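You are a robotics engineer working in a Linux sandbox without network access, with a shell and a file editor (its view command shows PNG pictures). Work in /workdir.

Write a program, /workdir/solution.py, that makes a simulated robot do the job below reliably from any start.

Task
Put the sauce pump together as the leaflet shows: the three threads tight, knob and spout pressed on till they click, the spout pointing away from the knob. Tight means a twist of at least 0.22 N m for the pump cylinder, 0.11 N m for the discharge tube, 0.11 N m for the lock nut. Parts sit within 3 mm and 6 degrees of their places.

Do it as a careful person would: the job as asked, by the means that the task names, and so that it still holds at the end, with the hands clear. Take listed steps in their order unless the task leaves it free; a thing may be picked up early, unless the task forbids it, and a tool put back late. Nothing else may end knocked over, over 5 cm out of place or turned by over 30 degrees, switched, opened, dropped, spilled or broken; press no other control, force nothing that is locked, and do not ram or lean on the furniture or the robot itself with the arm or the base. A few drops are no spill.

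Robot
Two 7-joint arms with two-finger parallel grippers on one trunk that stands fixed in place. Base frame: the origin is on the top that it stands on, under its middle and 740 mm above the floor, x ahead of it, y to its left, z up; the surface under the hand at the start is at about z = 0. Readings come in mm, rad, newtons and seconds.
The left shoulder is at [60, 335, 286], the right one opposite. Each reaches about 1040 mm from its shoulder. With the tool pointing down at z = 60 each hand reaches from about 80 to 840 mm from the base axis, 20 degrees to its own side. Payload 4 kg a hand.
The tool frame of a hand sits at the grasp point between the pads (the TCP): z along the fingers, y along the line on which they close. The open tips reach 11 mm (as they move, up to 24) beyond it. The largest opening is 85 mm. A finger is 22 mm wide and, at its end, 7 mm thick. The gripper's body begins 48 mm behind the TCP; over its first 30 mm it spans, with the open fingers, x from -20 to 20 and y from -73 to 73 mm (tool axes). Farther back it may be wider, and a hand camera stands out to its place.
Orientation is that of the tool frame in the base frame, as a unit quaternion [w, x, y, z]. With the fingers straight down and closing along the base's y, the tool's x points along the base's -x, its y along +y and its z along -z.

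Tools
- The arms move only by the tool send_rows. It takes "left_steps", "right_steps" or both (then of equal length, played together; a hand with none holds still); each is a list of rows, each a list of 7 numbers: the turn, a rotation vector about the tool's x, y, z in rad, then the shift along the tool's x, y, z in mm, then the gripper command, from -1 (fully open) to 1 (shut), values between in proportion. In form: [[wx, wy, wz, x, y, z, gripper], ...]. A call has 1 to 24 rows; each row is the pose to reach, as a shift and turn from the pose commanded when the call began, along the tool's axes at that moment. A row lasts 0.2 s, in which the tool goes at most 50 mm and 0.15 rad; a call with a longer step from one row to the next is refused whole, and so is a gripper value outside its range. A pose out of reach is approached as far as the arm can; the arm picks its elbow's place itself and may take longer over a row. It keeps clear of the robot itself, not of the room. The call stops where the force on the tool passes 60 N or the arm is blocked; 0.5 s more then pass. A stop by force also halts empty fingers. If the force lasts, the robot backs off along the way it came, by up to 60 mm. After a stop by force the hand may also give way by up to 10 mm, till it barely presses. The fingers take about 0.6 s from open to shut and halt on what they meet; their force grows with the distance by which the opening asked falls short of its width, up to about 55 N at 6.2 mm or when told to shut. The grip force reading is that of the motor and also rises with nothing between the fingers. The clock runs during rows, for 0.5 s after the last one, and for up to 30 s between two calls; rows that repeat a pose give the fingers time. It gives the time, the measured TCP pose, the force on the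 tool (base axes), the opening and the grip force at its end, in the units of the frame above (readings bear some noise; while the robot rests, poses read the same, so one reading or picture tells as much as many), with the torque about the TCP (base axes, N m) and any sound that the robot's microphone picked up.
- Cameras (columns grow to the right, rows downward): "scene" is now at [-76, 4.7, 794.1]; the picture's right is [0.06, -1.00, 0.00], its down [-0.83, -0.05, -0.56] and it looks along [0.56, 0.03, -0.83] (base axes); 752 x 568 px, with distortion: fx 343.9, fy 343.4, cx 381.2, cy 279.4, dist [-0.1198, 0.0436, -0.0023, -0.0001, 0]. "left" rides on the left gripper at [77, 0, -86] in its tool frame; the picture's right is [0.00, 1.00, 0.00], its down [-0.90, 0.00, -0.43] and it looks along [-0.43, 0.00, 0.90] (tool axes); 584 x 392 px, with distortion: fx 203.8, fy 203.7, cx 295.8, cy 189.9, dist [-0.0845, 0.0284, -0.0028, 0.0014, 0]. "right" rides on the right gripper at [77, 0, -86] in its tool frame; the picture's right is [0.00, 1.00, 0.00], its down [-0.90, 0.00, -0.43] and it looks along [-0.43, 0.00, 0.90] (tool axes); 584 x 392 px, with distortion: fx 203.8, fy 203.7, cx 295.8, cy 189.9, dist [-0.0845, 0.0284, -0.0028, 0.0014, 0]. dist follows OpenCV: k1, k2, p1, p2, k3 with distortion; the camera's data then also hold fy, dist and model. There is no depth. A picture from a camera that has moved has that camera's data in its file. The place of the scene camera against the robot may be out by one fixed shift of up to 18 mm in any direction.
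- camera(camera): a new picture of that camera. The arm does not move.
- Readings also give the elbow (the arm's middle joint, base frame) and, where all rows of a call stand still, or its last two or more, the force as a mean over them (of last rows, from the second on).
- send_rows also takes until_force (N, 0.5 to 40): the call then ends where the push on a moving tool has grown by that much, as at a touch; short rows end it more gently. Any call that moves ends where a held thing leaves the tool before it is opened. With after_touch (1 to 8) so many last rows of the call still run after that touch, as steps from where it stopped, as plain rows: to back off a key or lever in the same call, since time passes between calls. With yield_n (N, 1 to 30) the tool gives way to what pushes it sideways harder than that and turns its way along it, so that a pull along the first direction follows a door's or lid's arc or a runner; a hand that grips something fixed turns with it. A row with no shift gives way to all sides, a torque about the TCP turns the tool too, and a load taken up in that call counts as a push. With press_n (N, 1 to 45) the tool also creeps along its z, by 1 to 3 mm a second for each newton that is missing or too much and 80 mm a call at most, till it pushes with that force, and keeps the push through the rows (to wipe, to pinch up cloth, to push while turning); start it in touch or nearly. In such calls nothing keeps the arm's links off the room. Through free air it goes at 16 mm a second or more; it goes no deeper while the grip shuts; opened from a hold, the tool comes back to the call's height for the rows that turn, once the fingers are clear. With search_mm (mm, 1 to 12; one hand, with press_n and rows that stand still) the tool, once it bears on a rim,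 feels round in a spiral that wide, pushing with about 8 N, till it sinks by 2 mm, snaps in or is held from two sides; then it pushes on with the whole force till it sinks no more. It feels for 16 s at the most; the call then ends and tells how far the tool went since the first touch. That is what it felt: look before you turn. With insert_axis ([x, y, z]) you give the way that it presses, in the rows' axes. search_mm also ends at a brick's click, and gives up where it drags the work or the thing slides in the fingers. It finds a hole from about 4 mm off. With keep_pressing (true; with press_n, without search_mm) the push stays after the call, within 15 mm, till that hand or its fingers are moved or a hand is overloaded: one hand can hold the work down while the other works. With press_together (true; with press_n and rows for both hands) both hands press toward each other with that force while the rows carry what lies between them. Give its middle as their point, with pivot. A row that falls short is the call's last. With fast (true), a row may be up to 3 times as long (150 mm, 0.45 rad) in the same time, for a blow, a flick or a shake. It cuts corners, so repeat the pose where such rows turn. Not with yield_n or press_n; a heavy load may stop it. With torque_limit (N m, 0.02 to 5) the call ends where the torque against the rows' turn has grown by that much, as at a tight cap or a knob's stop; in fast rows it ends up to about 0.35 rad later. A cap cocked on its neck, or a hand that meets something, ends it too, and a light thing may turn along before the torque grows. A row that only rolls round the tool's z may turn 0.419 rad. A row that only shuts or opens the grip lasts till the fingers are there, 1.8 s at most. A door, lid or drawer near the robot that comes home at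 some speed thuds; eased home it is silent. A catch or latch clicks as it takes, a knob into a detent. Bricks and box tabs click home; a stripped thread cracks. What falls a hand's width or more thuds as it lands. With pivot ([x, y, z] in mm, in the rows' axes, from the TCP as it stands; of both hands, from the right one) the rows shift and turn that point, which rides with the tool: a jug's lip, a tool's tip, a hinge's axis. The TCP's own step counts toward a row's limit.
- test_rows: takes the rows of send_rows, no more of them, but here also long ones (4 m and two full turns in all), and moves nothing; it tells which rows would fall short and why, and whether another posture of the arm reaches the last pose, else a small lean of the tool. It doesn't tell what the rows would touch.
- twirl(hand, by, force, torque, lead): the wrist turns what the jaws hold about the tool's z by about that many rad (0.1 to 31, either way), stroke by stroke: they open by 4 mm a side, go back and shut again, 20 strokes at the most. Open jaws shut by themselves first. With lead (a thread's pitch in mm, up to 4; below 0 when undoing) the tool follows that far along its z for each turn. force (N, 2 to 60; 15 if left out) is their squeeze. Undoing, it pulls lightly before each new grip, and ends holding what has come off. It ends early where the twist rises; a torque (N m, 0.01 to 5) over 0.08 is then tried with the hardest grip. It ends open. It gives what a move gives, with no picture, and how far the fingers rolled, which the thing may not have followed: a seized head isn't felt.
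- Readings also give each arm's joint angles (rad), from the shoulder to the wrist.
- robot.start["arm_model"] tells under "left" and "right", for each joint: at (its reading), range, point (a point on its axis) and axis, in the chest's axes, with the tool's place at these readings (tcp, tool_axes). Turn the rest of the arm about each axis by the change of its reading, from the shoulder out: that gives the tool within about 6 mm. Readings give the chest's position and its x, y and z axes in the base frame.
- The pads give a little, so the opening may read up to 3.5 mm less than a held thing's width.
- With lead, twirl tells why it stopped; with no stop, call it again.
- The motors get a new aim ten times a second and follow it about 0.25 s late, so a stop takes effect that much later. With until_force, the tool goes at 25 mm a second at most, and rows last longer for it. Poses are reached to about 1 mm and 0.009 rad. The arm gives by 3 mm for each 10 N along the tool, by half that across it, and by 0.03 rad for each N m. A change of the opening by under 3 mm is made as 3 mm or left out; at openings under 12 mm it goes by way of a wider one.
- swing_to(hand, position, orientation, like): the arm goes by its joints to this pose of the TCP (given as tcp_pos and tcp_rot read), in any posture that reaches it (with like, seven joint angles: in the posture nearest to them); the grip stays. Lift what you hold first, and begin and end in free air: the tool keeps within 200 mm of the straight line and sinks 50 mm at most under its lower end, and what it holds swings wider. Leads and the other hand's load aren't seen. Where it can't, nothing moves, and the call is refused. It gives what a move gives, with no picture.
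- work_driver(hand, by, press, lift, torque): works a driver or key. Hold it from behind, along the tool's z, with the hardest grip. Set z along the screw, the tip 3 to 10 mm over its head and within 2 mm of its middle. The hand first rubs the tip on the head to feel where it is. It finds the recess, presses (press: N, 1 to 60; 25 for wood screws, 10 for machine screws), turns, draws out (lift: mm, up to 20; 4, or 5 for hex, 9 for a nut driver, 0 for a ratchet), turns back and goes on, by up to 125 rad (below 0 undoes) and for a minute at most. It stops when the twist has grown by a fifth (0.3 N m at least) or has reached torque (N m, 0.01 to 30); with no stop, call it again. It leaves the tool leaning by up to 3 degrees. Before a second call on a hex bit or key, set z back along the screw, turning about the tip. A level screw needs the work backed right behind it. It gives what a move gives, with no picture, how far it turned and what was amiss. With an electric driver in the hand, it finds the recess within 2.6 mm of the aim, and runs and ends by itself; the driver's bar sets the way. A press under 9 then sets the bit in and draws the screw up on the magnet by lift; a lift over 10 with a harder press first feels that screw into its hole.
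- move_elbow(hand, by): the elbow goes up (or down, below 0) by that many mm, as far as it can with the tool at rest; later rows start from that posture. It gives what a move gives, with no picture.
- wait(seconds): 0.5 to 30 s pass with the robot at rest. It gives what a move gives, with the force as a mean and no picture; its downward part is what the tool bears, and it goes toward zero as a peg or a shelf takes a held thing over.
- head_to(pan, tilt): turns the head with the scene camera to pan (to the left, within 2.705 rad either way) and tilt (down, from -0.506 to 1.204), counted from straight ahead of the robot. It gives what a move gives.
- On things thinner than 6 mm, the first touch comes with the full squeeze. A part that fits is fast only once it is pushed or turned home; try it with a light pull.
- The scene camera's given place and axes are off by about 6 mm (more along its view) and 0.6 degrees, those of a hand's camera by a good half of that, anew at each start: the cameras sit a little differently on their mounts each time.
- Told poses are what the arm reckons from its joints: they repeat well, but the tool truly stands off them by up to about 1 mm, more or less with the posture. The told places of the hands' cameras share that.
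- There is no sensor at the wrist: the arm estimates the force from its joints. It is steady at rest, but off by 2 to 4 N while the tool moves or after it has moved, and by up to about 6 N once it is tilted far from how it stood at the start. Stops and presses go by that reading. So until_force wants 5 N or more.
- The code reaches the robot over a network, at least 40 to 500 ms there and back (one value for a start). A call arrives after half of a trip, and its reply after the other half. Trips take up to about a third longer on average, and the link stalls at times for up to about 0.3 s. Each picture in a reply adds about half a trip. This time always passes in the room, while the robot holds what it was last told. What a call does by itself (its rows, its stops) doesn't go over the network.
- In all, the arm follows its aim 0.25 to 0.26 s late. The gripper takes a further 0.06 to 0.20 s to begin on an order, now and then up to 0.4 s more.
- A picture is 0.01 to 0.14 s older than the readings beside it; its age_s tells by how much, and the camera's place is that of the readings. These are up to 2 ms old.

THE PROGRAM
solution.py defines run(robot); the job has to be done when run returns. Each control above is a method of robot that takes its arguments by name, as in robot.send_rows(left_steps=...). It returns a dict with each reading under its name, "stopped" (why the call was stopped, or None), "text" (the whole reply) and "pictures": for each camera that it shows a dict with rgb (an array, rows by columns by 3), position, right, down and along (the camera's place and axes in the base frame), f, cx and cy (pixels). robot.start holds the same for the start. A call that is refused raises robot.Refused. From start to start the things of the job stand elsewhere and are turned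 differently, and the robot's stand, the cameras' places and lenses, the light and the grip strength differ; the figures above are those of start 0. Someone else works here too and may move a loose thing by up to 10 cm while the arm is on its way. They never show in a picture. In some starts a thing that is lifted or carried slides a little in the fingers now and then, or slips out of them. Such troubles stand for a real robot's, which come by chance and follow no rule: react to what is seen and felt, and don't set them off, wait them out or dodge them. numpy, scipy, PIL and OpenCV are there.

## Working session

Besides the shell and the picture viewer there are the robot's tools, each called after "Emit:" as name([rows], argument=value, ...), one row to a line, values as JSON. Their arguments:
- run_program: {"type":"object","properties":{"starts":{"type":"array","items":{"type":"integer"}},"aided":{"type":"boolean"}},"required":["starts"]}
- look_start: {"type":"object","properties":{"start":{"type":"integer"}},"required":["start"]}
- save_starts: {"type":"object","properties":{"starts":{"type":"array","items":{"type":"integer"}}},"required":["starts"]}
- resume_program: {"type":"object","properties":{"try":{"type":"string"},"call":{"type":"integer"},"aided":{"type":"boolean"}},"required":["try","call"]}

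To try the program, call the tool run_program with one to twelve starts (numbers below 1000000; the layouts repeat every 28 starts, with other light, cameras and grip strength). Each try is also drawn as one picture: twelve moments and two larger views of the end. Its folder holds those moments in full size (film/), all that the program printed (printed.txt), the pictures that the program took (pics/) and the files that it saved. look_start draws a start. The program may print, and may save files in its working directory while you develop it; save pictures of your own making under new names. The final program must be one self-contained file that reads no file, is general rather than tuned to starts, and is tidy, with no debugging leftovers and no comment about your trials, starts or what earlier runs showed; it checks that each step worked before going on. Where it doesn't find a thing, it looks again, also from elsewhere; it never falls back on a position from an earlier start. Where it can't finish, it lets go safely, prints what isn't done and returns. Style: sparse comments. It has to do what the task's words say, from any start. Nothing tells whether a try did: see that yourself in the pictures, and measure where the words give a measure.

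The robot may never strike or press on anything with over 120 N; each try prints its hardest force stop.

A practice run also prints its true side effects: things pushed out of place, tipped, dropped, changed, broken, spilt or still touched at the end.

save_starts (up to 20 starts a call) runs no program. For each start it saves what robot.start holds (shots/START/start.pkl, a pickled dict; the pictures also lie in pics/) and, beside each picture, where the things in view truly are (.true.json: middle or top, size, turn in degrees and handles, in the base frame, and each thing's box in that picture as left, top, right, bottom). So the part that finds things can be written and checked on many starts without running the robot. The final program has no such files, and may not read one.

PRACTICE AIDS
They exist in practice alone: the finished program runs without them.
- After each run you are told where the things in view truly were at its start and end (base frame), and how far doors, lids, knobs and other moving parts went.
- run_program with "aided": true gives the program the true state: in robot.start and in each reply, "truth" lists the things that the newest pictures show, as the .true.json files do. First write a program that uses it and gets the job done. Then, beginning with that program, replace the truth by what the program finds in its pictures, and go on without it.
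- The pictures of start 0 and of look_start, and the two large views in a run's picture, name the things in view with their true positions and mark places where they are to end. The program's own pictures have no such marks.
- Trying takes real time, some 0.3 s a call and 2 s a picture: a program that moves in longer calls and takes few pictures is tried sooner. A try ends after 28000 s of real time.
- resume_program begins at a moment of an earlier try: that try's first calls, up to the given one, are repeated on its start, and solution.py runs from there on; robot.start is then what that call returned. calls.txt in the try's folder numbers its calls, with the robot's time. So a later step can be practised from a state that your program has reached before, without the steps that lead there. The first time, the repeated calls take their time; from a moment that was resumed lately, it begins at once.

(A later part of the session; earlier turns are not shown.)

Emit:
run_program(starts=[224,225,226,227,228,229,230,231,232,233,234,235])

```text
start 224: the program ran to its end; ended at 1860 s after 1079 calls; force stops 0; side effects: none; picture: runs/068_start224/film.png
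truly, at the start (base frame, mm): large valve ball middle [496.0, 169.0, 20.0], turned 116.0 degrees; small valve ball middle [296.0, -35.0, 7.0], turned -10.0 degrees; cylinder seal middle [651.0, -28.0, 23.0], turned 135.0 degrees; plunger middle [651.0, -170.0, 96.0], turned -152.0 degrees; bridge plate middle [435.0, 230.0, 24.0], turned 135.0 degrees; guide bush middle [648.0, 74.0, 20.0], turned 135.0 degrees; gauging collar middle [752.0, -108.0, 22.0], turned 135.0 degrees; gauging collar middle [706.0, -154.0, 22.0], turned 135.0 degrees; return spring middle [538.0, -167.0, 37.0], turned 110.0 degrees; spring washer middle [516.0, 106.0, 24.0], turned 135.0 degrees; pump cylinder middle [588.0, -62.0, 33.0], turned -71.0 degrees; discharge tube middle [624.0, -96.0, 25.0], turned -75.0 degrees; lock nut middle [332.0, 60.0, 18.0], turned -134.0 degrees; pump knob middle [347.0, 165.0, 28.0], turned -57.0 degrees; pump spout middle [243.0, 91.0, 20.0], turned 24.0 degrees; sauce pump leaflet middle [354.0, -260.0, 133.0], turned 131.0 degrees
truly, at the end (base frame, mm): cylinder seal middle [501.0, -28.0, 28.0], turned 146.0 degrees; plunger middle [503.0, -28.0, 134.0], turned -110.0 degrees; bridge plate middle [486.0, -12.0, 119.0], turned 133.0 degrees; guide bush middle [503.0, -29.0, 124.0], turned 109.0 degrees; gauging collar middle [503.0, -29.0, 146.0], turned 102.0 degrees; gauging collar middle [502.0, -28.0, 136.0], turned -150.0 degrees; return spring middle [503.0, -28.0, 176.0], turned 109.0 degrees; spring washer middle [503.0, -28.0, 203.0], turned 113.0 degrees; pump cylinder middle [502.0, -29.0, 73.0], turned 109.0 degrees; discharge tube middle [461.0, 17.0, 94.0], turned -117.0 degrees; lock nut middle [461.0, 17.0, 127.0], turned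 168.0 degrees; pump knob middle [503.0, -28.0, 224.0], turned -60.0 degrees; pump spout middle [442.0, 38.0, 171.0], turned 132.0 degrees; sauce pump leaflet middle [354.0, -260.0, 133.0], turned 131.0 degrees
The pump is put together.

start 225: the program ran to its end; ended at 2000 s after 1065 calls; force stops 0; side effects: none; picture: runs/068_start225/film.png
truly, at the start (base frame, mm): large valve ball middle [807.0, -57.0, 8.0], turned 0.0 degrees; small valve ball middle [480.0, 141.0, 19.0], turned 83.0 degrees; cylinder seal middle [651.0, -28.0, 23.0], turned 135.0 degrees; plunger middle [481.0, -112.0, 96.0], turned 40.0 degrees; bridge plate middle [435.0, 230.0, 24.0], turned 135.0 degrees; guide bush middle [726.0, -27.0, 20.0], turned -178.0 degrees; gauging collar middle [752.0, -108.0, 22.0], turned 135.0 degrees; gauging collar middle [706.0, -154.0, 22.0], turned 135.0 degrees; return spring middle [599.0, 177.0, 8.0], turned -32.0 degrees; spring washer middle [516.0, 106.0, 24.0], turned 135.0 degrees; pump cylinder middle [608.0, -253.0, 33.0], turned 12.0 degrees; discharge tube middle [243.0, 118.0, 23.0], turned -159.0 degrees; lock nut middle [416.0, 162.0, 18.0], turned -143.0 degrees; pump knob middle [401.0, -30.0, 28.0], turned -44.0 degrees; pump spout middle [360.0, 39.0, 21.0], turned 179.0 degrees; sauce pump leaflet middle [239.0, -150.0, 133.0], turned 136.0 degrees
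truly, at the end (base frame, mm): cylinder seal middle [502.0, -29.0, 28.0], turned 146.0 degrees; plunger middle [503.0, -30.0, 134.0], turned 39.0 degrees; bridge plate middle [487.0, -12.0, 119.0], turned 130.0 degrees; guide bush middle [502.0, -30.0, 124.0], turned 160.0 degrees; gauging collar middle [503.0, -30.0, 146.0], turned 101.0 degrees; gauging collar middle [502.0, -30.0, 136.0], turned 160.0 degrees; return spring middle [503.0, -29.0, 176.0], turned 179.0 degrees; spring washer middle [503.0, -30.0, 203.0], turned 95.0 degrees; pump cylinder middle [503.0, -29.0, 73.0], turned -68.0 degrees; discharge tube middle [462.0, 18.0, 94.0], turned 142.0 degrees; lock nut middle [462.0, 18.0, 127.0], turned -155.0 degrees; pump knob middle [503.0, -30.0, 224.0], turned -24.0 degrees; pump spout middle [444.0, 39.0, 171.0], turned 130.0 degrees
The pump is put together.

start 226: the program ran to its end; ended at 1921 s after 1097 calls; force stops 0; side effects: none; picture: runs/068_start226/film.png
truly, at the start (base frame, mm): large valve ball middle [736.0, -27.0, 20.0], turned 143.0 degrees; small valve ball middle [543.0, 24.0, 19.0], turned -35.0 degrees; cylinder seal middle [686.0, -63.0, 23.0], turned 135.0 degrees; plunger middle [698.0, -222.0, 96.0], turned -24.0 degrees; bridge plate middle [470.0, 195.0, 24.0], turned 135.0 degrees; guide bush middle [511.0, -128.0, 20.0], turned 60.0 degrees; gauging collar middle [787.0, -143.0, 22.0], turned 135.0 degrees; gauging collar middle [741.0, -189.0, 22.0], turned 135.0 degrees; return spring middle [602.0, 77.0, 37.0], turned 137.0 degrees; spring washer middle [552.0, 71.0, 24.0], turned 135.0 degrees; pump cylinder middle [626.0, -135.0, 33.0], turned -157.0 degrees; discharge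 tube middle [379.0, -93.0, 13.0], turned 24.0 degrees; lock nut middle [634.0, 33.0, 18.0], turned 141.0 degrees; pump knob middle [394.0, 139.0, 28.0], turned 116.0 degrees; pump spout middle [548.0, 150.0, 21.0], turned 46.0 degrees; sauce pump leaflet middle [310.0, -211.0, 133.0], turned 141.0 degrees
truly, at the end (base frame, mm): cylinder seal middle [537.0, -55.0, 28.0], turned 146.0 degrees; plunger middle [538.0, -55.0, 134.0], turned 18.0 degrees; bridge plate middle [523.0, -37.0, 119.0], turned 132.0 degrees; guide bush middle [538.0, -55.0, 124.0], turned 39.0 degrees; gauging collar middle [539.0, -55.0, 146.0], turned 111.0 degrees; gauging collar middle [539.0, -55.0, 136.0], turned 132.0 degrees; return spring middle [539.0, -54.0, 176.0], turned 112.0 degrees; spring washer middle [539.0, -55.0, 203.0], turned 98.0 degrees; pump cylinder middle [538.0, -55.0, 73.0], turned -67.0 degrees; discharge tube middle [496.0, -9.0, 94.0], turned 77.0 degrees; lock nut middle [496.0, -9.0, 127.0], turned 123.0 degrees; pump knob middle [538.0, -55.0, 224.0], turned 114.0 degrees; pump spout middle [478.0, 12.0, 171.0], turned 131.0 degrees; sauce pump leaflet middle [310.0, -211.0, 133.0], turned 141.0 degrees
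The pump is put together.

start 227: the program ran to its end; ended at 2157 s after 1171 calls; force stops 0; side effects: none; picture: runs/068_start227/film.png
truly, at the start (base frame, mm): large valve ball middle [353.0, 149.0, 20.0], turned -157.0 degrees; small valve ball middle [474.0, -95.0, 19.0], turned -147.0 degrees; cylinder seal middle [651.0, -28.0, 23.0], turned 135.0 degrees; plunger middle [768.0, -51.0, 96.0], turned -170.0 degrees; bridge plate middle [435.0, 230.0, 24.0], turned 135.0 degrees; guide bush middle [603.0, 50.0, 20.0], turned 79.0 degrees; gauging collar middle [752.0, -108.0, 22.0], turned 135.0 degrees; gauging collar middle [706.0, -154.0, 22.0], turned 135.0 degrees; return spring middle [534.0, 138.0, 37.0], turned 49.0 degrees; spring washer middle [516.0, 106.0, 24.0], turned 135.0 degrees; pump cylinder middle [586.0, -82.0, 33.0], turned 157.0 degrees; discharge tube middle [514.0, -193.0, 18.0], turned -165.0 degrees; lock nut middle [466.0, 118.0, 18.0], turned 46.0 degrees; pump knob middle [379.0, -18.0, 28.0], turned -53.0 degrees; pump spout middle [537.0, 73.0, 23.0], turned 43.0 degrees; sauce pump leaflet middle [305.0, -218.0, 133.0], turned 129.0 degrees
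truly, at the end (base frame, mm): cylinder seal middle [501.0, -27.0, 28.0], turned 86.0 degrees; plunger middle [502.0, -28.0, 134.0], turned 144.0 degrees; bridge plate middle [485.0, -11.0, 119.0], turned 133.0 degrees; guide bush middle [502.0, -28.0, 124.0], turned 73.0 degrees; gauging collar middle [502.0, -28.0, 146.0], turned 106.0 degrees; gauging collar middle [502.0, -28.0, 136.0], turned 140.0 degrees; return spring middle [502.0, -28.0, 176.0], turned 22.0 degrees; spring washer middle [502.0, -28.0, 203.0], turned 158.0 degrees; pump cylinder middle [502.0, -27.0, 73.0], turned -160.0 degrees; discharge tube middle [459.0, 17.0, 94.0], turned -170.0 degrees; lock nut middle [459.0, 17.0, 127.0], turned 12.0 degrees; pump knob middle [502.0, -28.0, 224.0], turned -150.0 degrees; pump spout middle [439.0, 37.0, 171.0], turned 135.0 degrees; sauce pump leaflet middle [305.0, -218.0, 133.0], turned 129.0 degrees
lock nut: the fingers missed the lock nut
spout: the spout slipped from the fingers
The pump is put together.

start 228: the program ran to its end; ended at 2347 s after 1341 calls; force stops 0; side effects: none; picture: runs/068_start228/film.png
truly, at the start (base frame, mm): large valve ball middle [612.0, 84.0, 20.0], turned 103.0 degrees; small valve ball middle [644.0, 33.0, 19.0], turned 103.0 degrees; cylinder seal middle [615.0, 7.0, 23.0], turned 135.0 degrees; plunger middle [713.0, 7.0, 96.0], turned -75.0 degrees; bridge plate middle [399.0, 265.0, 24.0], turned 135.0 degrees; guide bush middle [514.0, -187.0, 13.0], turned -70.0 degrees; gauging collar middle [716.0, -73.0, 22.0], turned 135.0 degrees; gauging collar middle [670.0, -119.0, 22.0], turned 135.0 degrees; return spring middle [402.0, 118.0, 37.0], turned 72.0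 degrees; spring washer middle [481.0, 142.0, 24.0], turned 135.0 degrees; pump cylinder middle [436.0, -91.0, 32.0], turned -26.0 degrees; discharge tube middle [263.0, 94.0, 23.0], turned -93.0 degrees; lock nut middle [346.0, 175.0, 18.0], turned -103.0 degrees; pump knob middle [356.0, 1.0, 28.0], turned 65.0 degrees; pump spout middle [223.0, 178.0, 20.0], turned -44.0 degrees; sauce pump leaflet middle [277.0, -184.0, 133.0], turned 141.0 degrees
truly, at the end (base frame, mm): cylinder seal middle [466.0, 9.0, 28.0], turned -1.0 degrees; plunger middle [466.0, 9.0, 134.0], turned -76.0 degrees; bridge plate middle [449.0, 25.0, 119.0], turned 133.0 degrees; guide bush middle [465.0, 9.0, 124.0], turned -83.0 degrees; gauging collar middle [465.0, 9.0, 146.0], turned -168.0 degrees; gauging collar middle [465.0, 9.0, 136.0], turned -154.0 degrees; return spring middle [465.0, 8.0, 176.0], turned 21.0 degrees; spring washer middle [465.0, 9.0, 203.0], turned 112.0 degrees; pump cylinder middle [466.0, 9.0, 73.0], turned 174.0 degrees; discharge tube middle [423.0, 53.0, 94.0], turned -58.0 degrees; lock nut middle [423.0, 53.0, 127.0], turned -178.0 degrees; pump knob middle [466.0, 9.0, 224.0], turned 87.0 degrees; pump spout middle [403.0, 73.0, 171.0], turned 135.0 degrees
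white ball: the fingers missed the white ball
blue ball: the fingers missed the blue ball
second collar: the second collar is not to be found
All steps are done, but the second collar is hard to see on the pump, though it lies nowhere else.

start 229: the program ran to its end; ended at 1198 s after 431 calls; force stops 0; side effects: none; picture: runs/068_start229/film.png
truly, at the start (base frame, mm): large valve ball middle [624.0, 62.0, 20.0], turned -106.0 degrees; small valve ball middle [581.0, -10.0, 19.0], turned -102.0 degrees; cylinder seal middle [651.0, -28.0, 23.0], turned 135.0 degrees; plunger middle [598.0, 106.0, 96.0], turned -83.0 degrees; bridge plate middle [435.0, 230.0, 24.0], turned 135.0 degrees; guide bush middle [537.0, 174.0, 20.0], turned -161.0 degrees; gauging collar middle [752.0, -108.0, 22.0], turned 135.0 degrees; gauging collar middle [706.0, -154.0, 22.0], turned 135.0 degrees; return spring middle [444.0, -142.0, 8.0], turned 149.0 degrees; spring washer middle [516.0, 106.0, 24.0], turned 135.0 degrees; pump cylinder middle [554.0, -66.0, 33.0], turned 139.0 degrees; discharge tube middle [370.0, 137.0, 25.0], turned 118.0 degrees; lock nut middle [346.0, 21.0, 18.0], turned -26.0 degrees; pump knob middle [323.0, 84.0, 28.0], turned -54.0 degrees; pump spout middle [286.0, 181.0, 20.0], turned -72.0 degrees; sauce pump leaflet middle [275.0, -158.0, 133.0], turned 131.0 degrees
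truly, at the end (base frame, mm): large valve ball middle [501.0, -27.0, 34.0], turned 169.0 degrees; small valve ball middle [457.0, 16.0, 33.0], turned -57.0 degrees; cylinder seal middle [501.0, -28.0, 29.0], turned 133.0 degrees; plunger middle [598.0, 106.0, 96.0], turned -83.0 degrees; bridge plate middle [435.0, 230.0, 24.0], turned 135.0 degrees; guide bush middle [537.0, 174.0, 20.0], turned -161.0 degrees; gauging collar middle [752.0, -108.0, 22.0], turned 135.0 degrees; gauging collar middle [706.0, -154.0, 22.0], turned 135.0 degrees; return spring middle [444.0, -142.0, 8.0], turned 149.0 degrees; spring washer middle [516.0, 106.0, 24.0], turned 135.0 degrees; pump cylinder middle [554.0, -66.0, 33.0], turned 139.0 degrees; discharge tube middle [370.0, 137.0, 25.0], turned 118.0 degrees; lock nut middle [346.0, 21.0, 18.0], turned -26.0 degrees; pump knob middle [323.0, 84.0, 28.0], turned -54.0 degrees; pump spout middle [286.0, 181.0, 20.0], turned -72.0 degrees
white ball: the white ball slipped from the fingers
white ball: the white ball is not to be found
seal: the seal is no longer between the fingers
seal: the seal is not to be found
seal: the seal is not to be found
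seal: the seal is not to be found
Stopped: the seal could not be mounted. Not done: seal, cylinder, discharge tube, plunger, bridge plate, lock nut, guide bush, first collar, second collar, spring, washer, knob, spout.

start 230: the simulator could not run this start; take another

start 231: the program ran to its end; ended at 2068 s after 1082 calls; force stops 0; side effects: none; picture: runs/068_start231/film.png
truly, at the start (base frame, mm): large valve ball middle [615.0, -42.0, 20.0], turned -124.0 degrees; small valve ball middle [372.0, 359.0, 7.0], turned -159.0 degrees; cylinder seal middle [635.0, 7.0, 23.0], turned 135.0 degrees; plunger middle [663.0, -187.0, 96.0], turned -100.0 degrees; bridge plate middle [419.0, 265.0, 24.0], turned 135.0 degrees; guide bush middle [577.0, -134.0, 20.0], turned 150.0 degrees; gauging collar middle [736.0, -73.0, 22.0], turned 135.0 degrees; gauging collar middle [690.0, -119.0, 22.0], turned 135.0 degrees; return spring middle [639.0, 103.0, 37.0], turned -170.0 degrees; spring washer middle [501.0, 142.0, 24.0], turned 135.0 degrees; pump cylinder middle [563.0, 200.0, 31.0], turned 5.0 degrees; discharge tube middle [339.0, 145.0, 25.0], turned 107.0 degrees; lock nut middle [379.0, 34.0, 18.0], turned -35.0 degrees; pump knob middle [318.0, 55.0, 28.0], turned -55.0 degrees; pump spout middle [448.0, -102.0, 16.0], turned 121.0 degrees; pump body middle [469.0, 25.0, 25.0], turned 135.0 degrees
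truly, at the end (base frame, mm): cylinder seal middle [488.0, 7.0, 28.0], turned 177.0 degrees; plunger middle [489.0, 7.0, 134.0], turned -57.0 degrees; bridge plate middle [473.0, 24.0, 119.0], turned 134.0 degrees; guide bush middle [489.0, 7.0, 124.0], turned 149.0 degrees; gauging collar middle [489.0, 7.0, 146.0], turned 113.0 degrees; gauging collar middle [489.0, 7.0, 136.0], turned -158.0 degrees; return spring middle [490.0, 8.0, 176.0], turned -167.0 degrees; spring washer middle [489.0, 7.0, 203.0], turned -160.0 degrees; pump cylinder middle [488.0, 7.0, 73.0], turned 178.0 degrees; discharge tube middle [446.0, 52.0, 94.0], turned -24.0 degrees; lock nut middle [446.0, 52.0, 127.0], turned 157.0 degrees; pump knob middle [489.0, 7.0, 224.0], turned -34.0 degrees; pump spout middle [427.0, 73.0, 171.0], turned 132.0 degrees
discharge tube: the discharge tube slipped from the fingers
discharge tube: the discharge tube slipped from the fingers
spout: the spout slipped from the fingers
spout: the spout slipped from the fingers
The pump is put together.

start 232: the program ran to its end; ended at 2195 s after 1194 calls; force stops 0; side effects: sp knob on the floor; picture: runs/068_start232/film.png
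truly, at the start (base frame, mm): large valve ball middle [386.0, 27.0, 20.0], turned 72.0 degrees; small valve ball middle [681.0, -65.0, 19.0], turned 141.0 degrees; cylinder seal middle [651.0, -28.0, 23.0], turned 135.0 degrees; plunger middle [610.0, -267.0, 96.0], turned 67.0 degrees; bridge plate middle [435.0, 230.0, 24.0], turned 135.0 degrees; guide bush middle [642.0, 41.0, 20.0], turned -141.0 degrees; gauging collar middle [752.0, -108.0, 22.0], turned 135.0 degrees; gauging collar middle [706.0, -154.0, 22.0], turned 135.0 degrees; return spring middle [358.0, -1.0, 37.0], turned 37.0 degrees; spring washer middle [516.0, 106.0, 24.0], turned 135.0 degrees; pump cylinder middle [772.0, -51.0, 33.0], turned -140.0 degrees; discharge tube middle [487.0, -130.0, 23.0], turned -84.0 degrees; lock nut middle [385.0, 156.0, 18.0], turned -30.0 degrees; pump knob middle [274.0, 277.0, 16.0], turned -16.0 degrees; pump spout middle [553.0, 14.0, 21.0], turned 164.0 degrees; sauce pump leaflet middle [318.0, -220.0, 133.0], turned 140.0 degrees
truly, at the end (base frame, mm): 
knob: the left arm found no way to [381. 148.  73.]
knob: the left arm found no way to [381. 148.  70.]
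knob: the left arm found no way to [584. -96.  77.]
knob: the left arm found no way to [ 545. -135.   77.]
knob: the left arm found no way to [368. 136.  70.]
knob: the left arm found no way to [368. 136.  70.]
knob: the left arm found no way to [368. 136.  70.]
knob: the left arm found no way to [368. 136.  70.]
knob: the left arm found no way to [368. 136.  70.]
knob: the left arm found no way to [368. 136.  70.]
knob: the left arm found no way to [368. 136.  70.]
knob: the left arm found no way to [368. 136.  70.]
knob: the left arm found no way to [368. 136.  70.]
knob: the left arm found no way to [368. 136.  70.]
knob: the left arm found no way to [368. 136.  70.]
Stopped: the knob could not be mounted. Not done: knob, spout.

start 233: the program ran to its end; ended at 2127 s after 1194 calls; force stops 0; side effects: none; picture: runs/068_start233/film.png
truly, at the start (base frame, mm): large valve ball middle [569.0, -167.0, 20.0], turned 147.0 degrees; small valve ball middle [376.0, 58.0, 19.0], turned 42.0 degrees; cylinder seal middle [651.0, -99.0, 23.0], turned 135.0 degrees; plunger middle [717.0, -404.0, 10.0], turned 44.0 degrees; bridge plate middle [435.0, 159.0, 24.0], turned 135.0 degrees; guide bush middle [618.0, -185.0, 20.0], turned -78.0 degrees; gauging collar middle [752.0, -179.0, 22.0], turned 135.0 degrees; gauging collar middle [706.0, -225.0, 22.0], turned 135.0 degrees; return spring middle [438.0, -145.0, 37.0], turned 47.0 degrees; spring washer middle [516.0, 36.0, 24.0], turned 135.0 degrees; pump cylinder middle [575.0, -235.0, 33.0], turned 71.0 degrees; discharge tube middle [474.0, -182.0, 25.0], turned 82.0 degrees; lock nut middle [539.0, -46.0, 18.0], turned -81.0 degrees; pump knob middle [396.0, -30.0, 28.0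], turned -52.0 degrees; pump spout middle [392.0, 88.0, 21.0], turned -37.0 degrees; sauce pump leaflet middle [232.0, -188.0, 133.0], turned 138.0 degrees
truly, at the end (base frame, mm): cylinder seal middle [502.0, -96.0, 28.0], turned 150.0 degrees; plunger middle [503.0, -96.0, 134.0], turned 159.0 degrees; bridge plate middle [487.0, -79.0, 119.0], turned 137.0 degrees; guide bush middle [503.0, -95.0, 124.0], turned -55.0 degrees; gauging collar middle [503.0, -95.0, 146.0], turned 116.0 degrees; gauging collar middle [503.0, -96.0, 136.0], turned 138.0 degrees; return spring middle [502.0, -95.0, 176.0], turned -67.0 degrees; spring washer middle [503.0, -95.0, 203.0], turned 90.0 degrees; pump cylinder middle [503.0, -96.0, 73.0], turned -111.0 degrees; discharge tube middle [459.0, -52.0, 94.0], turned 83.0 degrees; lock nut middle [459.0, -52.0, 127.0], turned -13.0 degrees; pump knob middle [503.0, -96.0, 224.0], turned 60.0 degrees; pump spout middle [439.0, -33.0, 171.0], turned 137.0 degrees
white ball: the fingers missed the white ball
lock nut: the lock nut slipped from the fingers
The pump is put together.

start 234: the program ran to its end; ended at 2184 s after 1201 calls; force stops 0; side effects: none; picture: runs/068_start234/film.png
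truly, at the start (base frame, mm): large valve ball middle [545.0, 152.0, 20.0], turned 157.0 degrees; small valve ball middle [554.0, -7.0, 19.0], turned 134.0 degrees; cylinder seal middle [651.0, -28.0, 23.0], turned 135.0 degrees; plunger middle [542.0, 37.0, 96.0], turned -38.0 degrees; bridge plate middle [435.0, 230.0, 24.0], turned 135.0 degrees; guide bush middle [606.0, 90.0, 20.0], turned -107.0 degrees; gauging collar middle [752.0, -108.0, 22.0], turned 135.0 degrees; gauging collar middle [706.0, -154.0, 22.0], turned 135.0 degrees; return spring middle [819.0, -39.0, 8.0], turned -46.0 degrees; spring washer middle [516.0, 106.0, 24.0], turned 135.0 degrees; pump cylinder middle [353.0, 35.0, 33.0], turned 128.0 degrees; discharge tube middle [487.0, -117.0, 25.0], turned -174.0 degrees; lock nut middle [694.0, 17.0, 18.0], turned 10.0 degrees; pump knob middle [188.0, 50.0, 16.0], turned 72.0 degrees; pump spout middle [363.0, 163.0, 21.0], turned 171.0 degrees; sauce pump leaflet middle [371.0, -262.0, 133.0], turned 138.0 degrees
truly, at the end (base frame, mm): cylinder seal middle [500.0, -30.0, 28.0], turned 54.0 degrees; plunger middle [501.0, -31.0, 134.0], turned -22.0 degrees; bridge plate middle [486.0, -11.0, 119.0], turned 128.0 degrees; guide bush middle [501.0, -30.0, 124.0], turned -140.0 degrees; gauging collar middle [501.0, -30.0, 146.0], turned 178.0 degrees; gauging collar middle [501.0, -31.0, 136.0], turned 163.0 degrees; return spring middle [500.0, -29.0, 176.0], turned 83.0 degrees; spring washer middle [501.0, -31.0, 203.0], turned 168.0 degrees; pump cylinder middle [500.0, -30.0, 73.0], turned -73.0 degrees; discharge tube middle [462.0, 19.0, 94.0], turned 2.0 degrees; lock nut middle [462.0, 19.0, 127.0], turned -139.0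 degrees; pump knob middle [501.0, -31.0, 224.0], turned 138.0 degrees; pump spout middle [444.0, 40.0, 171.0], turned 130.0 degrees; sauce pump leaflet middle [371.0, -262.0, 133.0], turned 138.0 degrees
The pump is put together.

start 235: the program ran to its end; ended at 1979 s after 1111 calls; force stops 0; side effects: none; picture: runs/068_start235/film.png
truly, at the start (base frame, mm): large valve ball middle [810.0, -98.0, 20.0], turned 72.0 degrees; small valve ball middle [460.0, -89.0, 19.0], turned 150.0 degrees; cylinder seal middle [671.0, -28.0, 23.0], turned 135.0 degrees; plunger middle [707.0, -200.0, 96.0], turned -23.0 degrees; bridge plate middle [455.0, 230.0, 24.0], turned 135.0 degrees; guide bush middle [562.0, -182.0, 20.0], turned 95.0 degrees; gauging collar middle [772.0, -108.0, 22.0], turned 135.0 degrees; gauging collar middle [726.0, -154.0, 22.0], turned 135.0 degrees; return spring middle [603.0, -132.0, 37.0], turned -29.0 degrees; spring washer middle [536.0, 106.0, 24.0], turned 135.0 degrees; pump cylinder middle [505.0, -118.0, 32.0], turned 112.0 degrees; discharge tube middle [414.0, 49.0, 25.0], turned -14.0 degrees; lock nut middle [350.0, 20.0, 18.0], turned -80.0 degrees; pump knob middle [645.0, 96.0, 28.0], turned 64.0 degrees; pump spout middle [238.0, 106.0, 15.0], turned 123.0 degrees; sauce pump leaflet middle [304.0, -224.0, 133.0], turned 126.0 degrees
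truly, at the end (base frame, mm): cylinder seal middle [523.0, -26.0, 28.0], turned 146.0 degrees; plunger middle [522.0, -27.0, 134.0], turned -25.0 degrees; bridge plate middle [507.0, -9.0, 119.0], turned 132.0 degrees; guide bush middle [522.0, -27.0, 124.0], turned 90.0 degrees; gauging collar middle [522.0, -26.0, 146.0], turned 112.0 degrees; gauging collar middle [522.0, -27.0, 136.0], turned 133.0 degrees; return spring middle [522.0, -27.0, 176.0], turned -11.0 degrees; spring washer middle [522.0, -27.0, 203.0], turned 108.0 degrees; pump cylinder middle [523.0, -26.0, 73.0], turned 52.0 degrees; discharge tube middle [481.0, 20.0, 94.0], turned -83.0 degrees; lock nut middle [481.0, 20.0, 127.0], turned -90.0 degrees; pump knob middle [522.0, -27.0, 224.0], turned 84.0 degrees; pump spout middle [462.0, 40.0, 171.0], turned 133.0 degrees; sauce pump leaflet middle [304.0, -224.0, 133.0], turned 126.0 degrees
The pump is put together.
```

```bash
cd /workdir && cat src/j_handling.py && ls runs/068_start229 && ls runs/068_start229/pics | wc -l && cat th.py
```

```text
SLACK, LIFT = 12.0, 30.0
DEPTH_TRUST = 0.3  # a single camera tells distance poorly


class Handler(Bench):
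    """Picks parts up, turns them the right way up and puts them down."""

    def chances(self, arm, part, T, ways):
        """For the part at T, per way of holding it: the cost and the part's pose, spun about its axis if it is round."""
        top = np.arctan2(T[2, 1], T[2, 0]) if abs(T[2, 2]) < 0.98 else 0.0
        spins = np.array([T @ roll(top + a) for a in part.spins] if part.round else [T])
        tools = spins[None] @ np.array([way[0] for way in ways])[:, None]
        costs = np.where((tools[..., 2, 2] < 0.03) & (np.abs(tools[..., 2, 1]) < 0.75), 0.0, np.inf)
        costs += 1.5 * np.abs(tools[..., 2, 1]) + 0.8 * (1 + tools[..., 2, 2]) ** 2
        things, widths = self.things(part), np.array([way[1] for way in ways])
        own = [] if isinstance(part, Seal) else part.solids(T)
        for width in set(widths):
            shut, wide = hand_spheres(width), hand_spheres(min(FULLY_OPEN, width + SLACK))
            for spheres, back, up, solids, least in (
                    (shut, 0, 0, self.surfaces(), 1.0), (HAND_BODY, 0, 0, self.surfaces(), 5.0),
                    (shut, 0, 0, own, -0.6), (shut, 0, 0, things, 1.0),
                    (wide, 0, 0, self.surfaces(), 1.0), (wide, 0, 0, things, 1.0), (wide, 25, 0, things + own, 2.0),
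                    (wide, 50, 0, things + own, 3.0), (shut, 0, 15, things, 1.5), (shut, 0, LIFT, things, 3.0)):
                live = np.isfinite(costs) & (widths == width)[:, None]
                room = clearance(carried(spheres, pose(up * UP) @ tools[live] @ pose((0, 0, -back))), solids, 8.0)
                costs[live] += np.where(room < least, np.inf, 0.2 * (8 - room) * (solids is things))
        live = np.isfinite(costs)
        costs[live] += np.maximum(*(arm.effort(tools[live] @ pose((0, 0, -back)), self.solids(part)) for back in (0, 50)))
        return costs.min(axis=1), spins[costs.argmin(axis=1)]

    def plan(self, part, ways, places):
        """The cheapest arm, way, pose of the part now and pose at one of the (pose, cost) places; None if there is none."""
        best = (np.inf, None)
        for arm, now in [(arm, T) for arm in self.arms.values() for T in part.same_poses(part.T)]:
            first, starts = self.chances(arm, part, now, ways)
            first += [way[2] + 2.0 * self.failures.get((part.name, arm.name, way[0].tobytes()), 0) for way in ways]
            first += 0.5 * (gap(arm.T, PARKING[arm.name])[0] < 30)
            for T, extra in places:
                usable = np.flatnonzero(first + extra < best[0])
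                if len(usable):
                    second, ends = self.chances(arm, part, T, [ways[k] for k in usable])
                    total = first[usable] + second + extra
                    k = total.argmin()
                    if total[k] < best[0]:
                        best = (total[k], (arm, ways[usable[k]], starts[usable[k]], ends[k]))
        return best

    def free_spots(self, part, count=3):
        """Places on the board with the most room round them."""
        grid = np.array([(u, v, BOARD_TOP) for u in range(-240, 241, 12) for v in range(-150, 61, 12)], float)
        points = apply(self.board, grid)
        room = np.full(len(grid), 75.0)
        for solid in self.things(part):
            tall = max(solid.T[2, 3] + solid.half[-1] - 40, 0)
            room = np.minimum(room, solid.distance(points + 3 * UP) - min(0.25 * tall, 30))
        worth, spots = room - 0.04 * np.abs(grid[:, 0] - 40) + 0.05 * grid[:, 1], []
        for _ in range(count):
            k = worth.argmax()
            spots.append((points[k], (75 - room[k]) / 30))
            worth[np.linalg.norm(points - points[k], axis=1) < 70] = -np.inf
        return spots

    def put_down_places(self, part, rests, turns):
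        """Poses at free spots. Where the fingers need it, a part that can't topple may be let go 4 mm over the board."""
        places = [(resting(part, rot(UP * turn) @ rest, spot + 4 * UP * (part.height * abs(rest[2, 2]) < 40)), cost)
                  for spot, cost in self.free_spots(part) for rest in rests for turn in turns]
        room = clearance(carried(np.pad(part.skin, ((0, 0), (0, 1))), np.array([T for T, _ in places])), self.things(part))
        return [place for place, space in zip(places, room) if space > 6]

    def next_move(self, part, seat):
        """How to take the part: to its seat if that can be done well, else to a spot where it rests better."""
        direct = self.plan(part, part.grasps(True), [(seat, 0.0)])
        if direct[0] < 7.0:
            return direct[1], True
        ways = part.grasps(False)
        for rests, turns in part.layings():
            places = self.put_down_places(part, rests, turns)
            if not part.round or abs(rests[0][2, 2]) < 0.4:
                places = [(T, cost + self.cost_after(part, self.fallen(part, T), seat)) for T, cost in places]
            cost, plan = self.plan(part, ways, places)
            if plan and (direct[1] is None or (cost < direct[0] + 4 and part.name not in self.moved)):
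                return plan, False
        if direct[1] is None:
            self.mistaken += [(part, part.centre)] * int(hover(part, part.T, self.board) > 10)  # it may be a reflection
            raise Trouble(f"no hand can take the {part.name}")
        return direct[1], True

    def cost_after(self, part, T, seat):
        """What the next move would cost with the part put down at T."""
        before, part.T = part.T, T
        if part.round:
            cost = self.plan(part, part.grasps(False), self.put_down_places(part, part.rests()[:1], [0.0])[:1])[0]
        else:
            cost = self.plan(part, part.grasps(True), [(seat, 0.0)])[0]
        part.T = before
        return cost

    def fallen(self, part, T):
        """How the part comes to rest when it is let go at T, just over the board."""
        axes = axes_from(UP, T[:3, 0]) if T[2, 2] > 0.7 else T[:3, :3]
        return resting(part, axes, np.r_[apply(T, part.middle)[:2], self.board[2, 3] + BOARD_TOP])

    def levelled(self, part):
        """The part's pose, set level on what bears it if it plainly stands there."""
        if part.T[2, 2] < 0.95:
            return part.T
        T = pose(axes=axes_from(UP, part.T[:3, 0]))
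        T = shifted(T, part.centre - apply(T, part.middle))
        at_home = part.home is not None and norm(T[:3, 3] - (self.board @ part.home)[:3, 3]) < 4
        space = T[2, 3] - (self.board @ part.home)[2, 3] if at_home else hover(part, T, self.board)
        foot = apply(inverse(self.board) @ T, part.skin[part.skin[:, 2] < 1])
        borne = (np.abs(foot[:, :2] - BOARD_MIDDLE) < BOARD_HALF).all(axis=1).mean()
        plain = part.T[2, 2] > 0.995 or (part.size < 25 and borne in (0, 1))
        return shifted(T, -space * UP) if plain and abs(space) < 2.5 else part.T

    def examine(self, part, views):
        """Measures a loose part in close views. Tells whether all is still much as it was thought to be."""
        before, others = part.T, self.things(part)
        found = settle_on(part, before, views, others, 3.0, self.board)
        if (part.size < 25 and part.home is None) or found[1] < 0.7:
            found = try_rests(part, found, views, others, self.board)
        if found[1] < 0.8:
            found = polish(part, found, views, others, 12, self.board)
        if part.name == "cylinder":
            flipped = settle_on(part, part.end_over_end(found[0]), views, others, 3.0, self.board)[0]
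            if band_contrast(part, flipped, views, others) > band_contrast(part, found[0], views, others) + 0.06:
                found = flipped, found[1]
        gone, centre = self.recheck(views, part), part.centre
        part.T = settle_on(part, found[0], views, others, 1.0, self.board)[0] if found[1] > ALIKE - 0.13 else None
        if part.T is None:
            self.mistaken.append((part, centre))
            gone.append(centre)
        for point in gone[-1:]:
            self.search_around(views, point)
        self.locate(part, centre)
        part.T = self.levelled(part)
        if part.plain and part.T[:3, 2] @ before[:3, 2] < -0.5:
            part.T = part.end_over_end(part.T)
        if part.round:
            part.T = part.T @ pose(axes=axes_from(UP, part.T[:3, :3].T @ before[:3, 0]))
        far, turned = gap(before @ pose(part.middle), part.T @ pose(part.middle))
        return not gone and far < 5 and turned < 0.15

    def take(self, arm, part, way):
        """Grips the part and lifts it. Tells whether it did, or found things changed first."""
        grip, width, _ = way
        self.make_way(arm)
        arm.grip(FULLY_OPEN if width > 40 else 70.0)
        tool = part.T @ grip
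        views = self.study(arm, tool @ pose((0, 0, -50)), part.centre, [tool, shifted(tool, LIFT * UP)])
        if not views:
            raise Trouble(f"the {arm.name} hand can't get at the {part.name}")
        if not self.examine(part, views):
            return False
        before = part.T
        self.close_on(arm, part, way)
        arm.move(shifted(arm.aim, LIFT * UP), shift=8.0)
        self.check_grip(arm)
        if arm.pinching and not self.shows_held(arm, [arm.picture()]):
            self.let_go(arm)
            part.T = before
        return arm.part is part

    def shows_held(self, arm, views):
        self.measure_held(arm, views)
        return tint(arm.part, arm.held, [views[-1].in_hand()], ()) > 0.45

    def sunk(self, tools, width):
        """How far the tool must be raised at each pose for the hand to clear the board and the table."""
        return np.maximum(0.0, 1.2 - clearance(carried(hand_spheres(width), tools), self.surfaces()))

    def off_ground(self, tool, width):
        return shifted(tool, UP * self.sunk(tool[None], width)[0])

    def pinch_lightly(self, arm, seal, width):
        """Shuts on the seal, and anew a little wider till the motor feels next to nothing."""
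        squeezes = seal.on_peg if seal.T[2, 3] > self.board[2, 3] + BOARD_TOP + 4 else seal.off_peg
        opening = width - squeezes[0]
        squeezes.rotate(-1)
        arm.grip(opening)
        for _ in range(7):
            if arm.squeeze < 1.0:
                return
            opening += 0.25 + 0.06 * min(arm.squeeze, 8.0)
            arm.grip(width + 7)
            arm.grip(opening)

    def close_on(self, arm, part, way):
        grip, width, _ = way
        tool = self.off_ground(part.T @ grip, width)
        arm.opening = min(FULLY_OPEN, width + SLACK)
        arm.travel(tool @ pose((0, 0, -45)), self.solids(), [tool, shifted(tool, LIFT * UP)])
        if arm.move(tool, shift=8.0, until_force=12.0):
            arm.move(tool @ pose((0, 0, -50)))
            raise Trouble(f"the fingers met something at the {part.name}")
        arm.settle(tool, 0.6, 2)
        if isinstance(part, Seal) and width > part.WALL:
            self.pinch_lightly(arm, part, width)
        else:
            arm.grip(max(0.0, width - part.squeeze))
        held = inverse(arm.T) @ part.T
        held[1, 3] -= apply(held @ grip, UP * (finger_reach(width) - 5))[1]
        arm.part, arm.held, arm.gripped, arm.touched, part.T = part, held, arm.width, False, None
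        self.handled.add(part.name)
        self.released.discard(part.name)
        if not -5.0 < arm.width - width < 2.5 or (arm.squeeze < 5.0 and not arm.pinching):
            self.let_go(arm)
            raise Trouble(f"the fingers missed the {part.name}")

    def check_grip(self, arm):
        if arm.width < arm.gripped - 1.5 or (arm.squeeze < 2.5 and not arm.pinching):
            raise Dropped(f"the {arm.part.name} slipped from the fingers")

    def let_go(self, arm):
        """Opens the hand and draws it back."""
        part = arm.part
        part.T, arm.part = arm.T @ arm.held, None
        arm.grip(min(FULLY_OPEN, arm.gripped + SLACK + 2))
        arm.aim = arm.T
        arm.move(arm.aim @ pose((0, 0, -50)), shift=15.0)

    def measure_held(self, arm, views):
        """Finds how the part sits between the fingers. It may have slid downward or swung round."""
        part, views = arm.part, [view.in_hand() for view in views]
        pivot = apply(inverse(arm.held), (0, 0, finger_reach(arm.width) - 7))
        down = axes_from(-arm.T[2, :3] * (1, 0, 1))
        turns = np.array([0.01, 0.03, 0.01]) * (not isinstance(part, Ball))
        spin = freedom(0, (0, 0, 0.04 * isinstance(part, Spout)), arm.held[:3, :3])
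        free = np.hstack([freedom((0.9, 0.9, 0.15), axes=down), freedom(0, turns), spin])
        T, support = fit(part.shape, arm.held, views, free, pivot=pivot, layer=part.layer)
        deeper = (T[:3, 3] - arm.held[:3, 3]) @ down[:, 0]
        found = (shifted(T, -(1 - DEPTH_TRUST) * deeper * down[:, 0]), support)
        for slid in (3.0, 8.0):
            free = np.hstack([freedom((0.25, 0.8, 3.0), axes=down), freedom(0, turns * (1, 2, 1))])
            T, support = fit(part.shape, shifted(arm.held, slid * down[:, 2]), views, free, pivot=pivot, layer=part.layer)
            if support > found[1] + 0.04 and (apply(T, part.middle) - apply(arm.held, part.middle)) @ down[:, 2] > 1.5:
                found, arm.touched = (T, support), False
        for swing in (0.25, -0.25, 0.5, -0.5) if found[1] < 0.7 * part.usual and turns.any() else ():
            start = motion(np.r_[0, 0, 0, swing * EY], apply(arm.held, pivot)) @ arm.held
            free = np.hstack([freedom((1.0, 0.8, 2.0), axes=down), freedom(0, turns * (1, 3, 1))])
            T, support = fit(part.shape, start, views, free, pivot=pivot, layer=part.layer)
            if support > found[1] + 0.12:
                found = (T, support)
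        arm.held = found[0]
        return found[1]

    def tool_for(self, arm, T):
        """The tool's pose that brings the held part to T; a round part may be spun about its axis."""
        return T @ inverse(arm.held)

    def put_down(self, arm, T):
        part, tool = arm.part, self.tool_for(arm, T)
        arm.travel(shifted(tool, LIFT * UP), self.solids(), [tool, tool @ pose((0, 0, -50))])
        self.check_grip(arm)
        self.measure_held(arm, [arm.picture()])
        tool = self.off_ground(self.tool_for(arm, shifted(T, -(hover(part, T, self.board) + 0.3) * UP)), arm.gripped)
        arm.move(shifted(tool, 6 * UP), shift=10.0)
        arm.move(arm.aimed_at(tool), shift=1.6, until_force=8.0)
        self.let_go(arm)
        part.T = self.fallen(part, T)
        self.moved.add(part.name)

    def fetch(self, part, seat):
        """Gets the part into a hand that can mount it. Gives the arm, and the seat's pose spun to suit that hand."""
        for _ in range(8):
            self.locate(part)
            (arm, way, part.T, end), final = self.next_move(part, seat)
            key = (part.name, arm.name, way[0].tobytes())
            self.failures[key] = self.failures.get(key, 0) + 1
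            taken = self.take(arm, part, way)
            self.failures[key] -= 0.7  # a grip that is needed again and again gives way to others
            if taken and final:
                return arm, end
            if taken:
                self.put_down(arm, end)
        raise Trouble(f"the {part.name} could not be brought into the hand")

    def set_aside(self, arm):
        """Puts the held part down at a free spot, lying or standing as it is held."""
        part = arm.part
        now = (arm.T @ arm.held)[:3, :3]
        rests = [axes_from(rest[:, 2], now[:, 0]) if part.round and abs(rest[2, 2]) > 0.99 else rest
                 for rest in part.rests() if not 0.09 < abs(rest[2, 2]) < 0.99 or not part.round]
        places = [(T @ roll(spin), cost) for T, cost in self.put_down_places(part, rests, SPINS[::2])
                  for spin in (SPINS[::4] if part.round and abs(T[2, 2]) < 0.99 else (0,))]
        tools = np.array([self.tool_for(arm, T) for T, _ in places])
        costs = arm.effort(tools, self.solids()) + [cost + gap(arm.T, T)[1] for (_, cost), T in zip(places, tools)]
        opening = min(FULLY_OPEN, arm.gripped + SLACK + 2)
        fall = self.sunk(tools, opening)
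        costs += np.where(fall < 8, fall, np.inf)
        costs[clearance(carried(hand_spheres(opening), tools), self.things()) < 1] = np.inf
        if not np.isfinite(costs.min()):
            raise Trouble(f"there is no room to put the {part.name} down")
        self.put_down(arm, places[costs.argmin()][0])

    def look_again(self, part):
        """Finds a loose part anew, from above."""
        near, part.T = part.centre * (1, 1, 0), None
        self.locate(part, near)
calls.txt
film
film.png
pics
printed.txt
solution.py
254
import sys,glob,cv2
from dv import sheet
ims=[]
for a in sys.argv[1:]:
    d,*r=a.split(':'); F=sorted(glob.glob(glob.glob(f'runs/*{d}')[-1]+'/th/*.jpg'))
    if r:
        K=[]
        for x in r[0].split(','):
            lo,_,hi=x.partition('-'); K+=list(range(int(lo),int(hi or lo)+1))
        F=[F[k] for k in K if k<len(F)]
    ims+=[cv2.imread(f) for f in F]
sheet(ims,min(6,len(ims)),'v/a.png')
```

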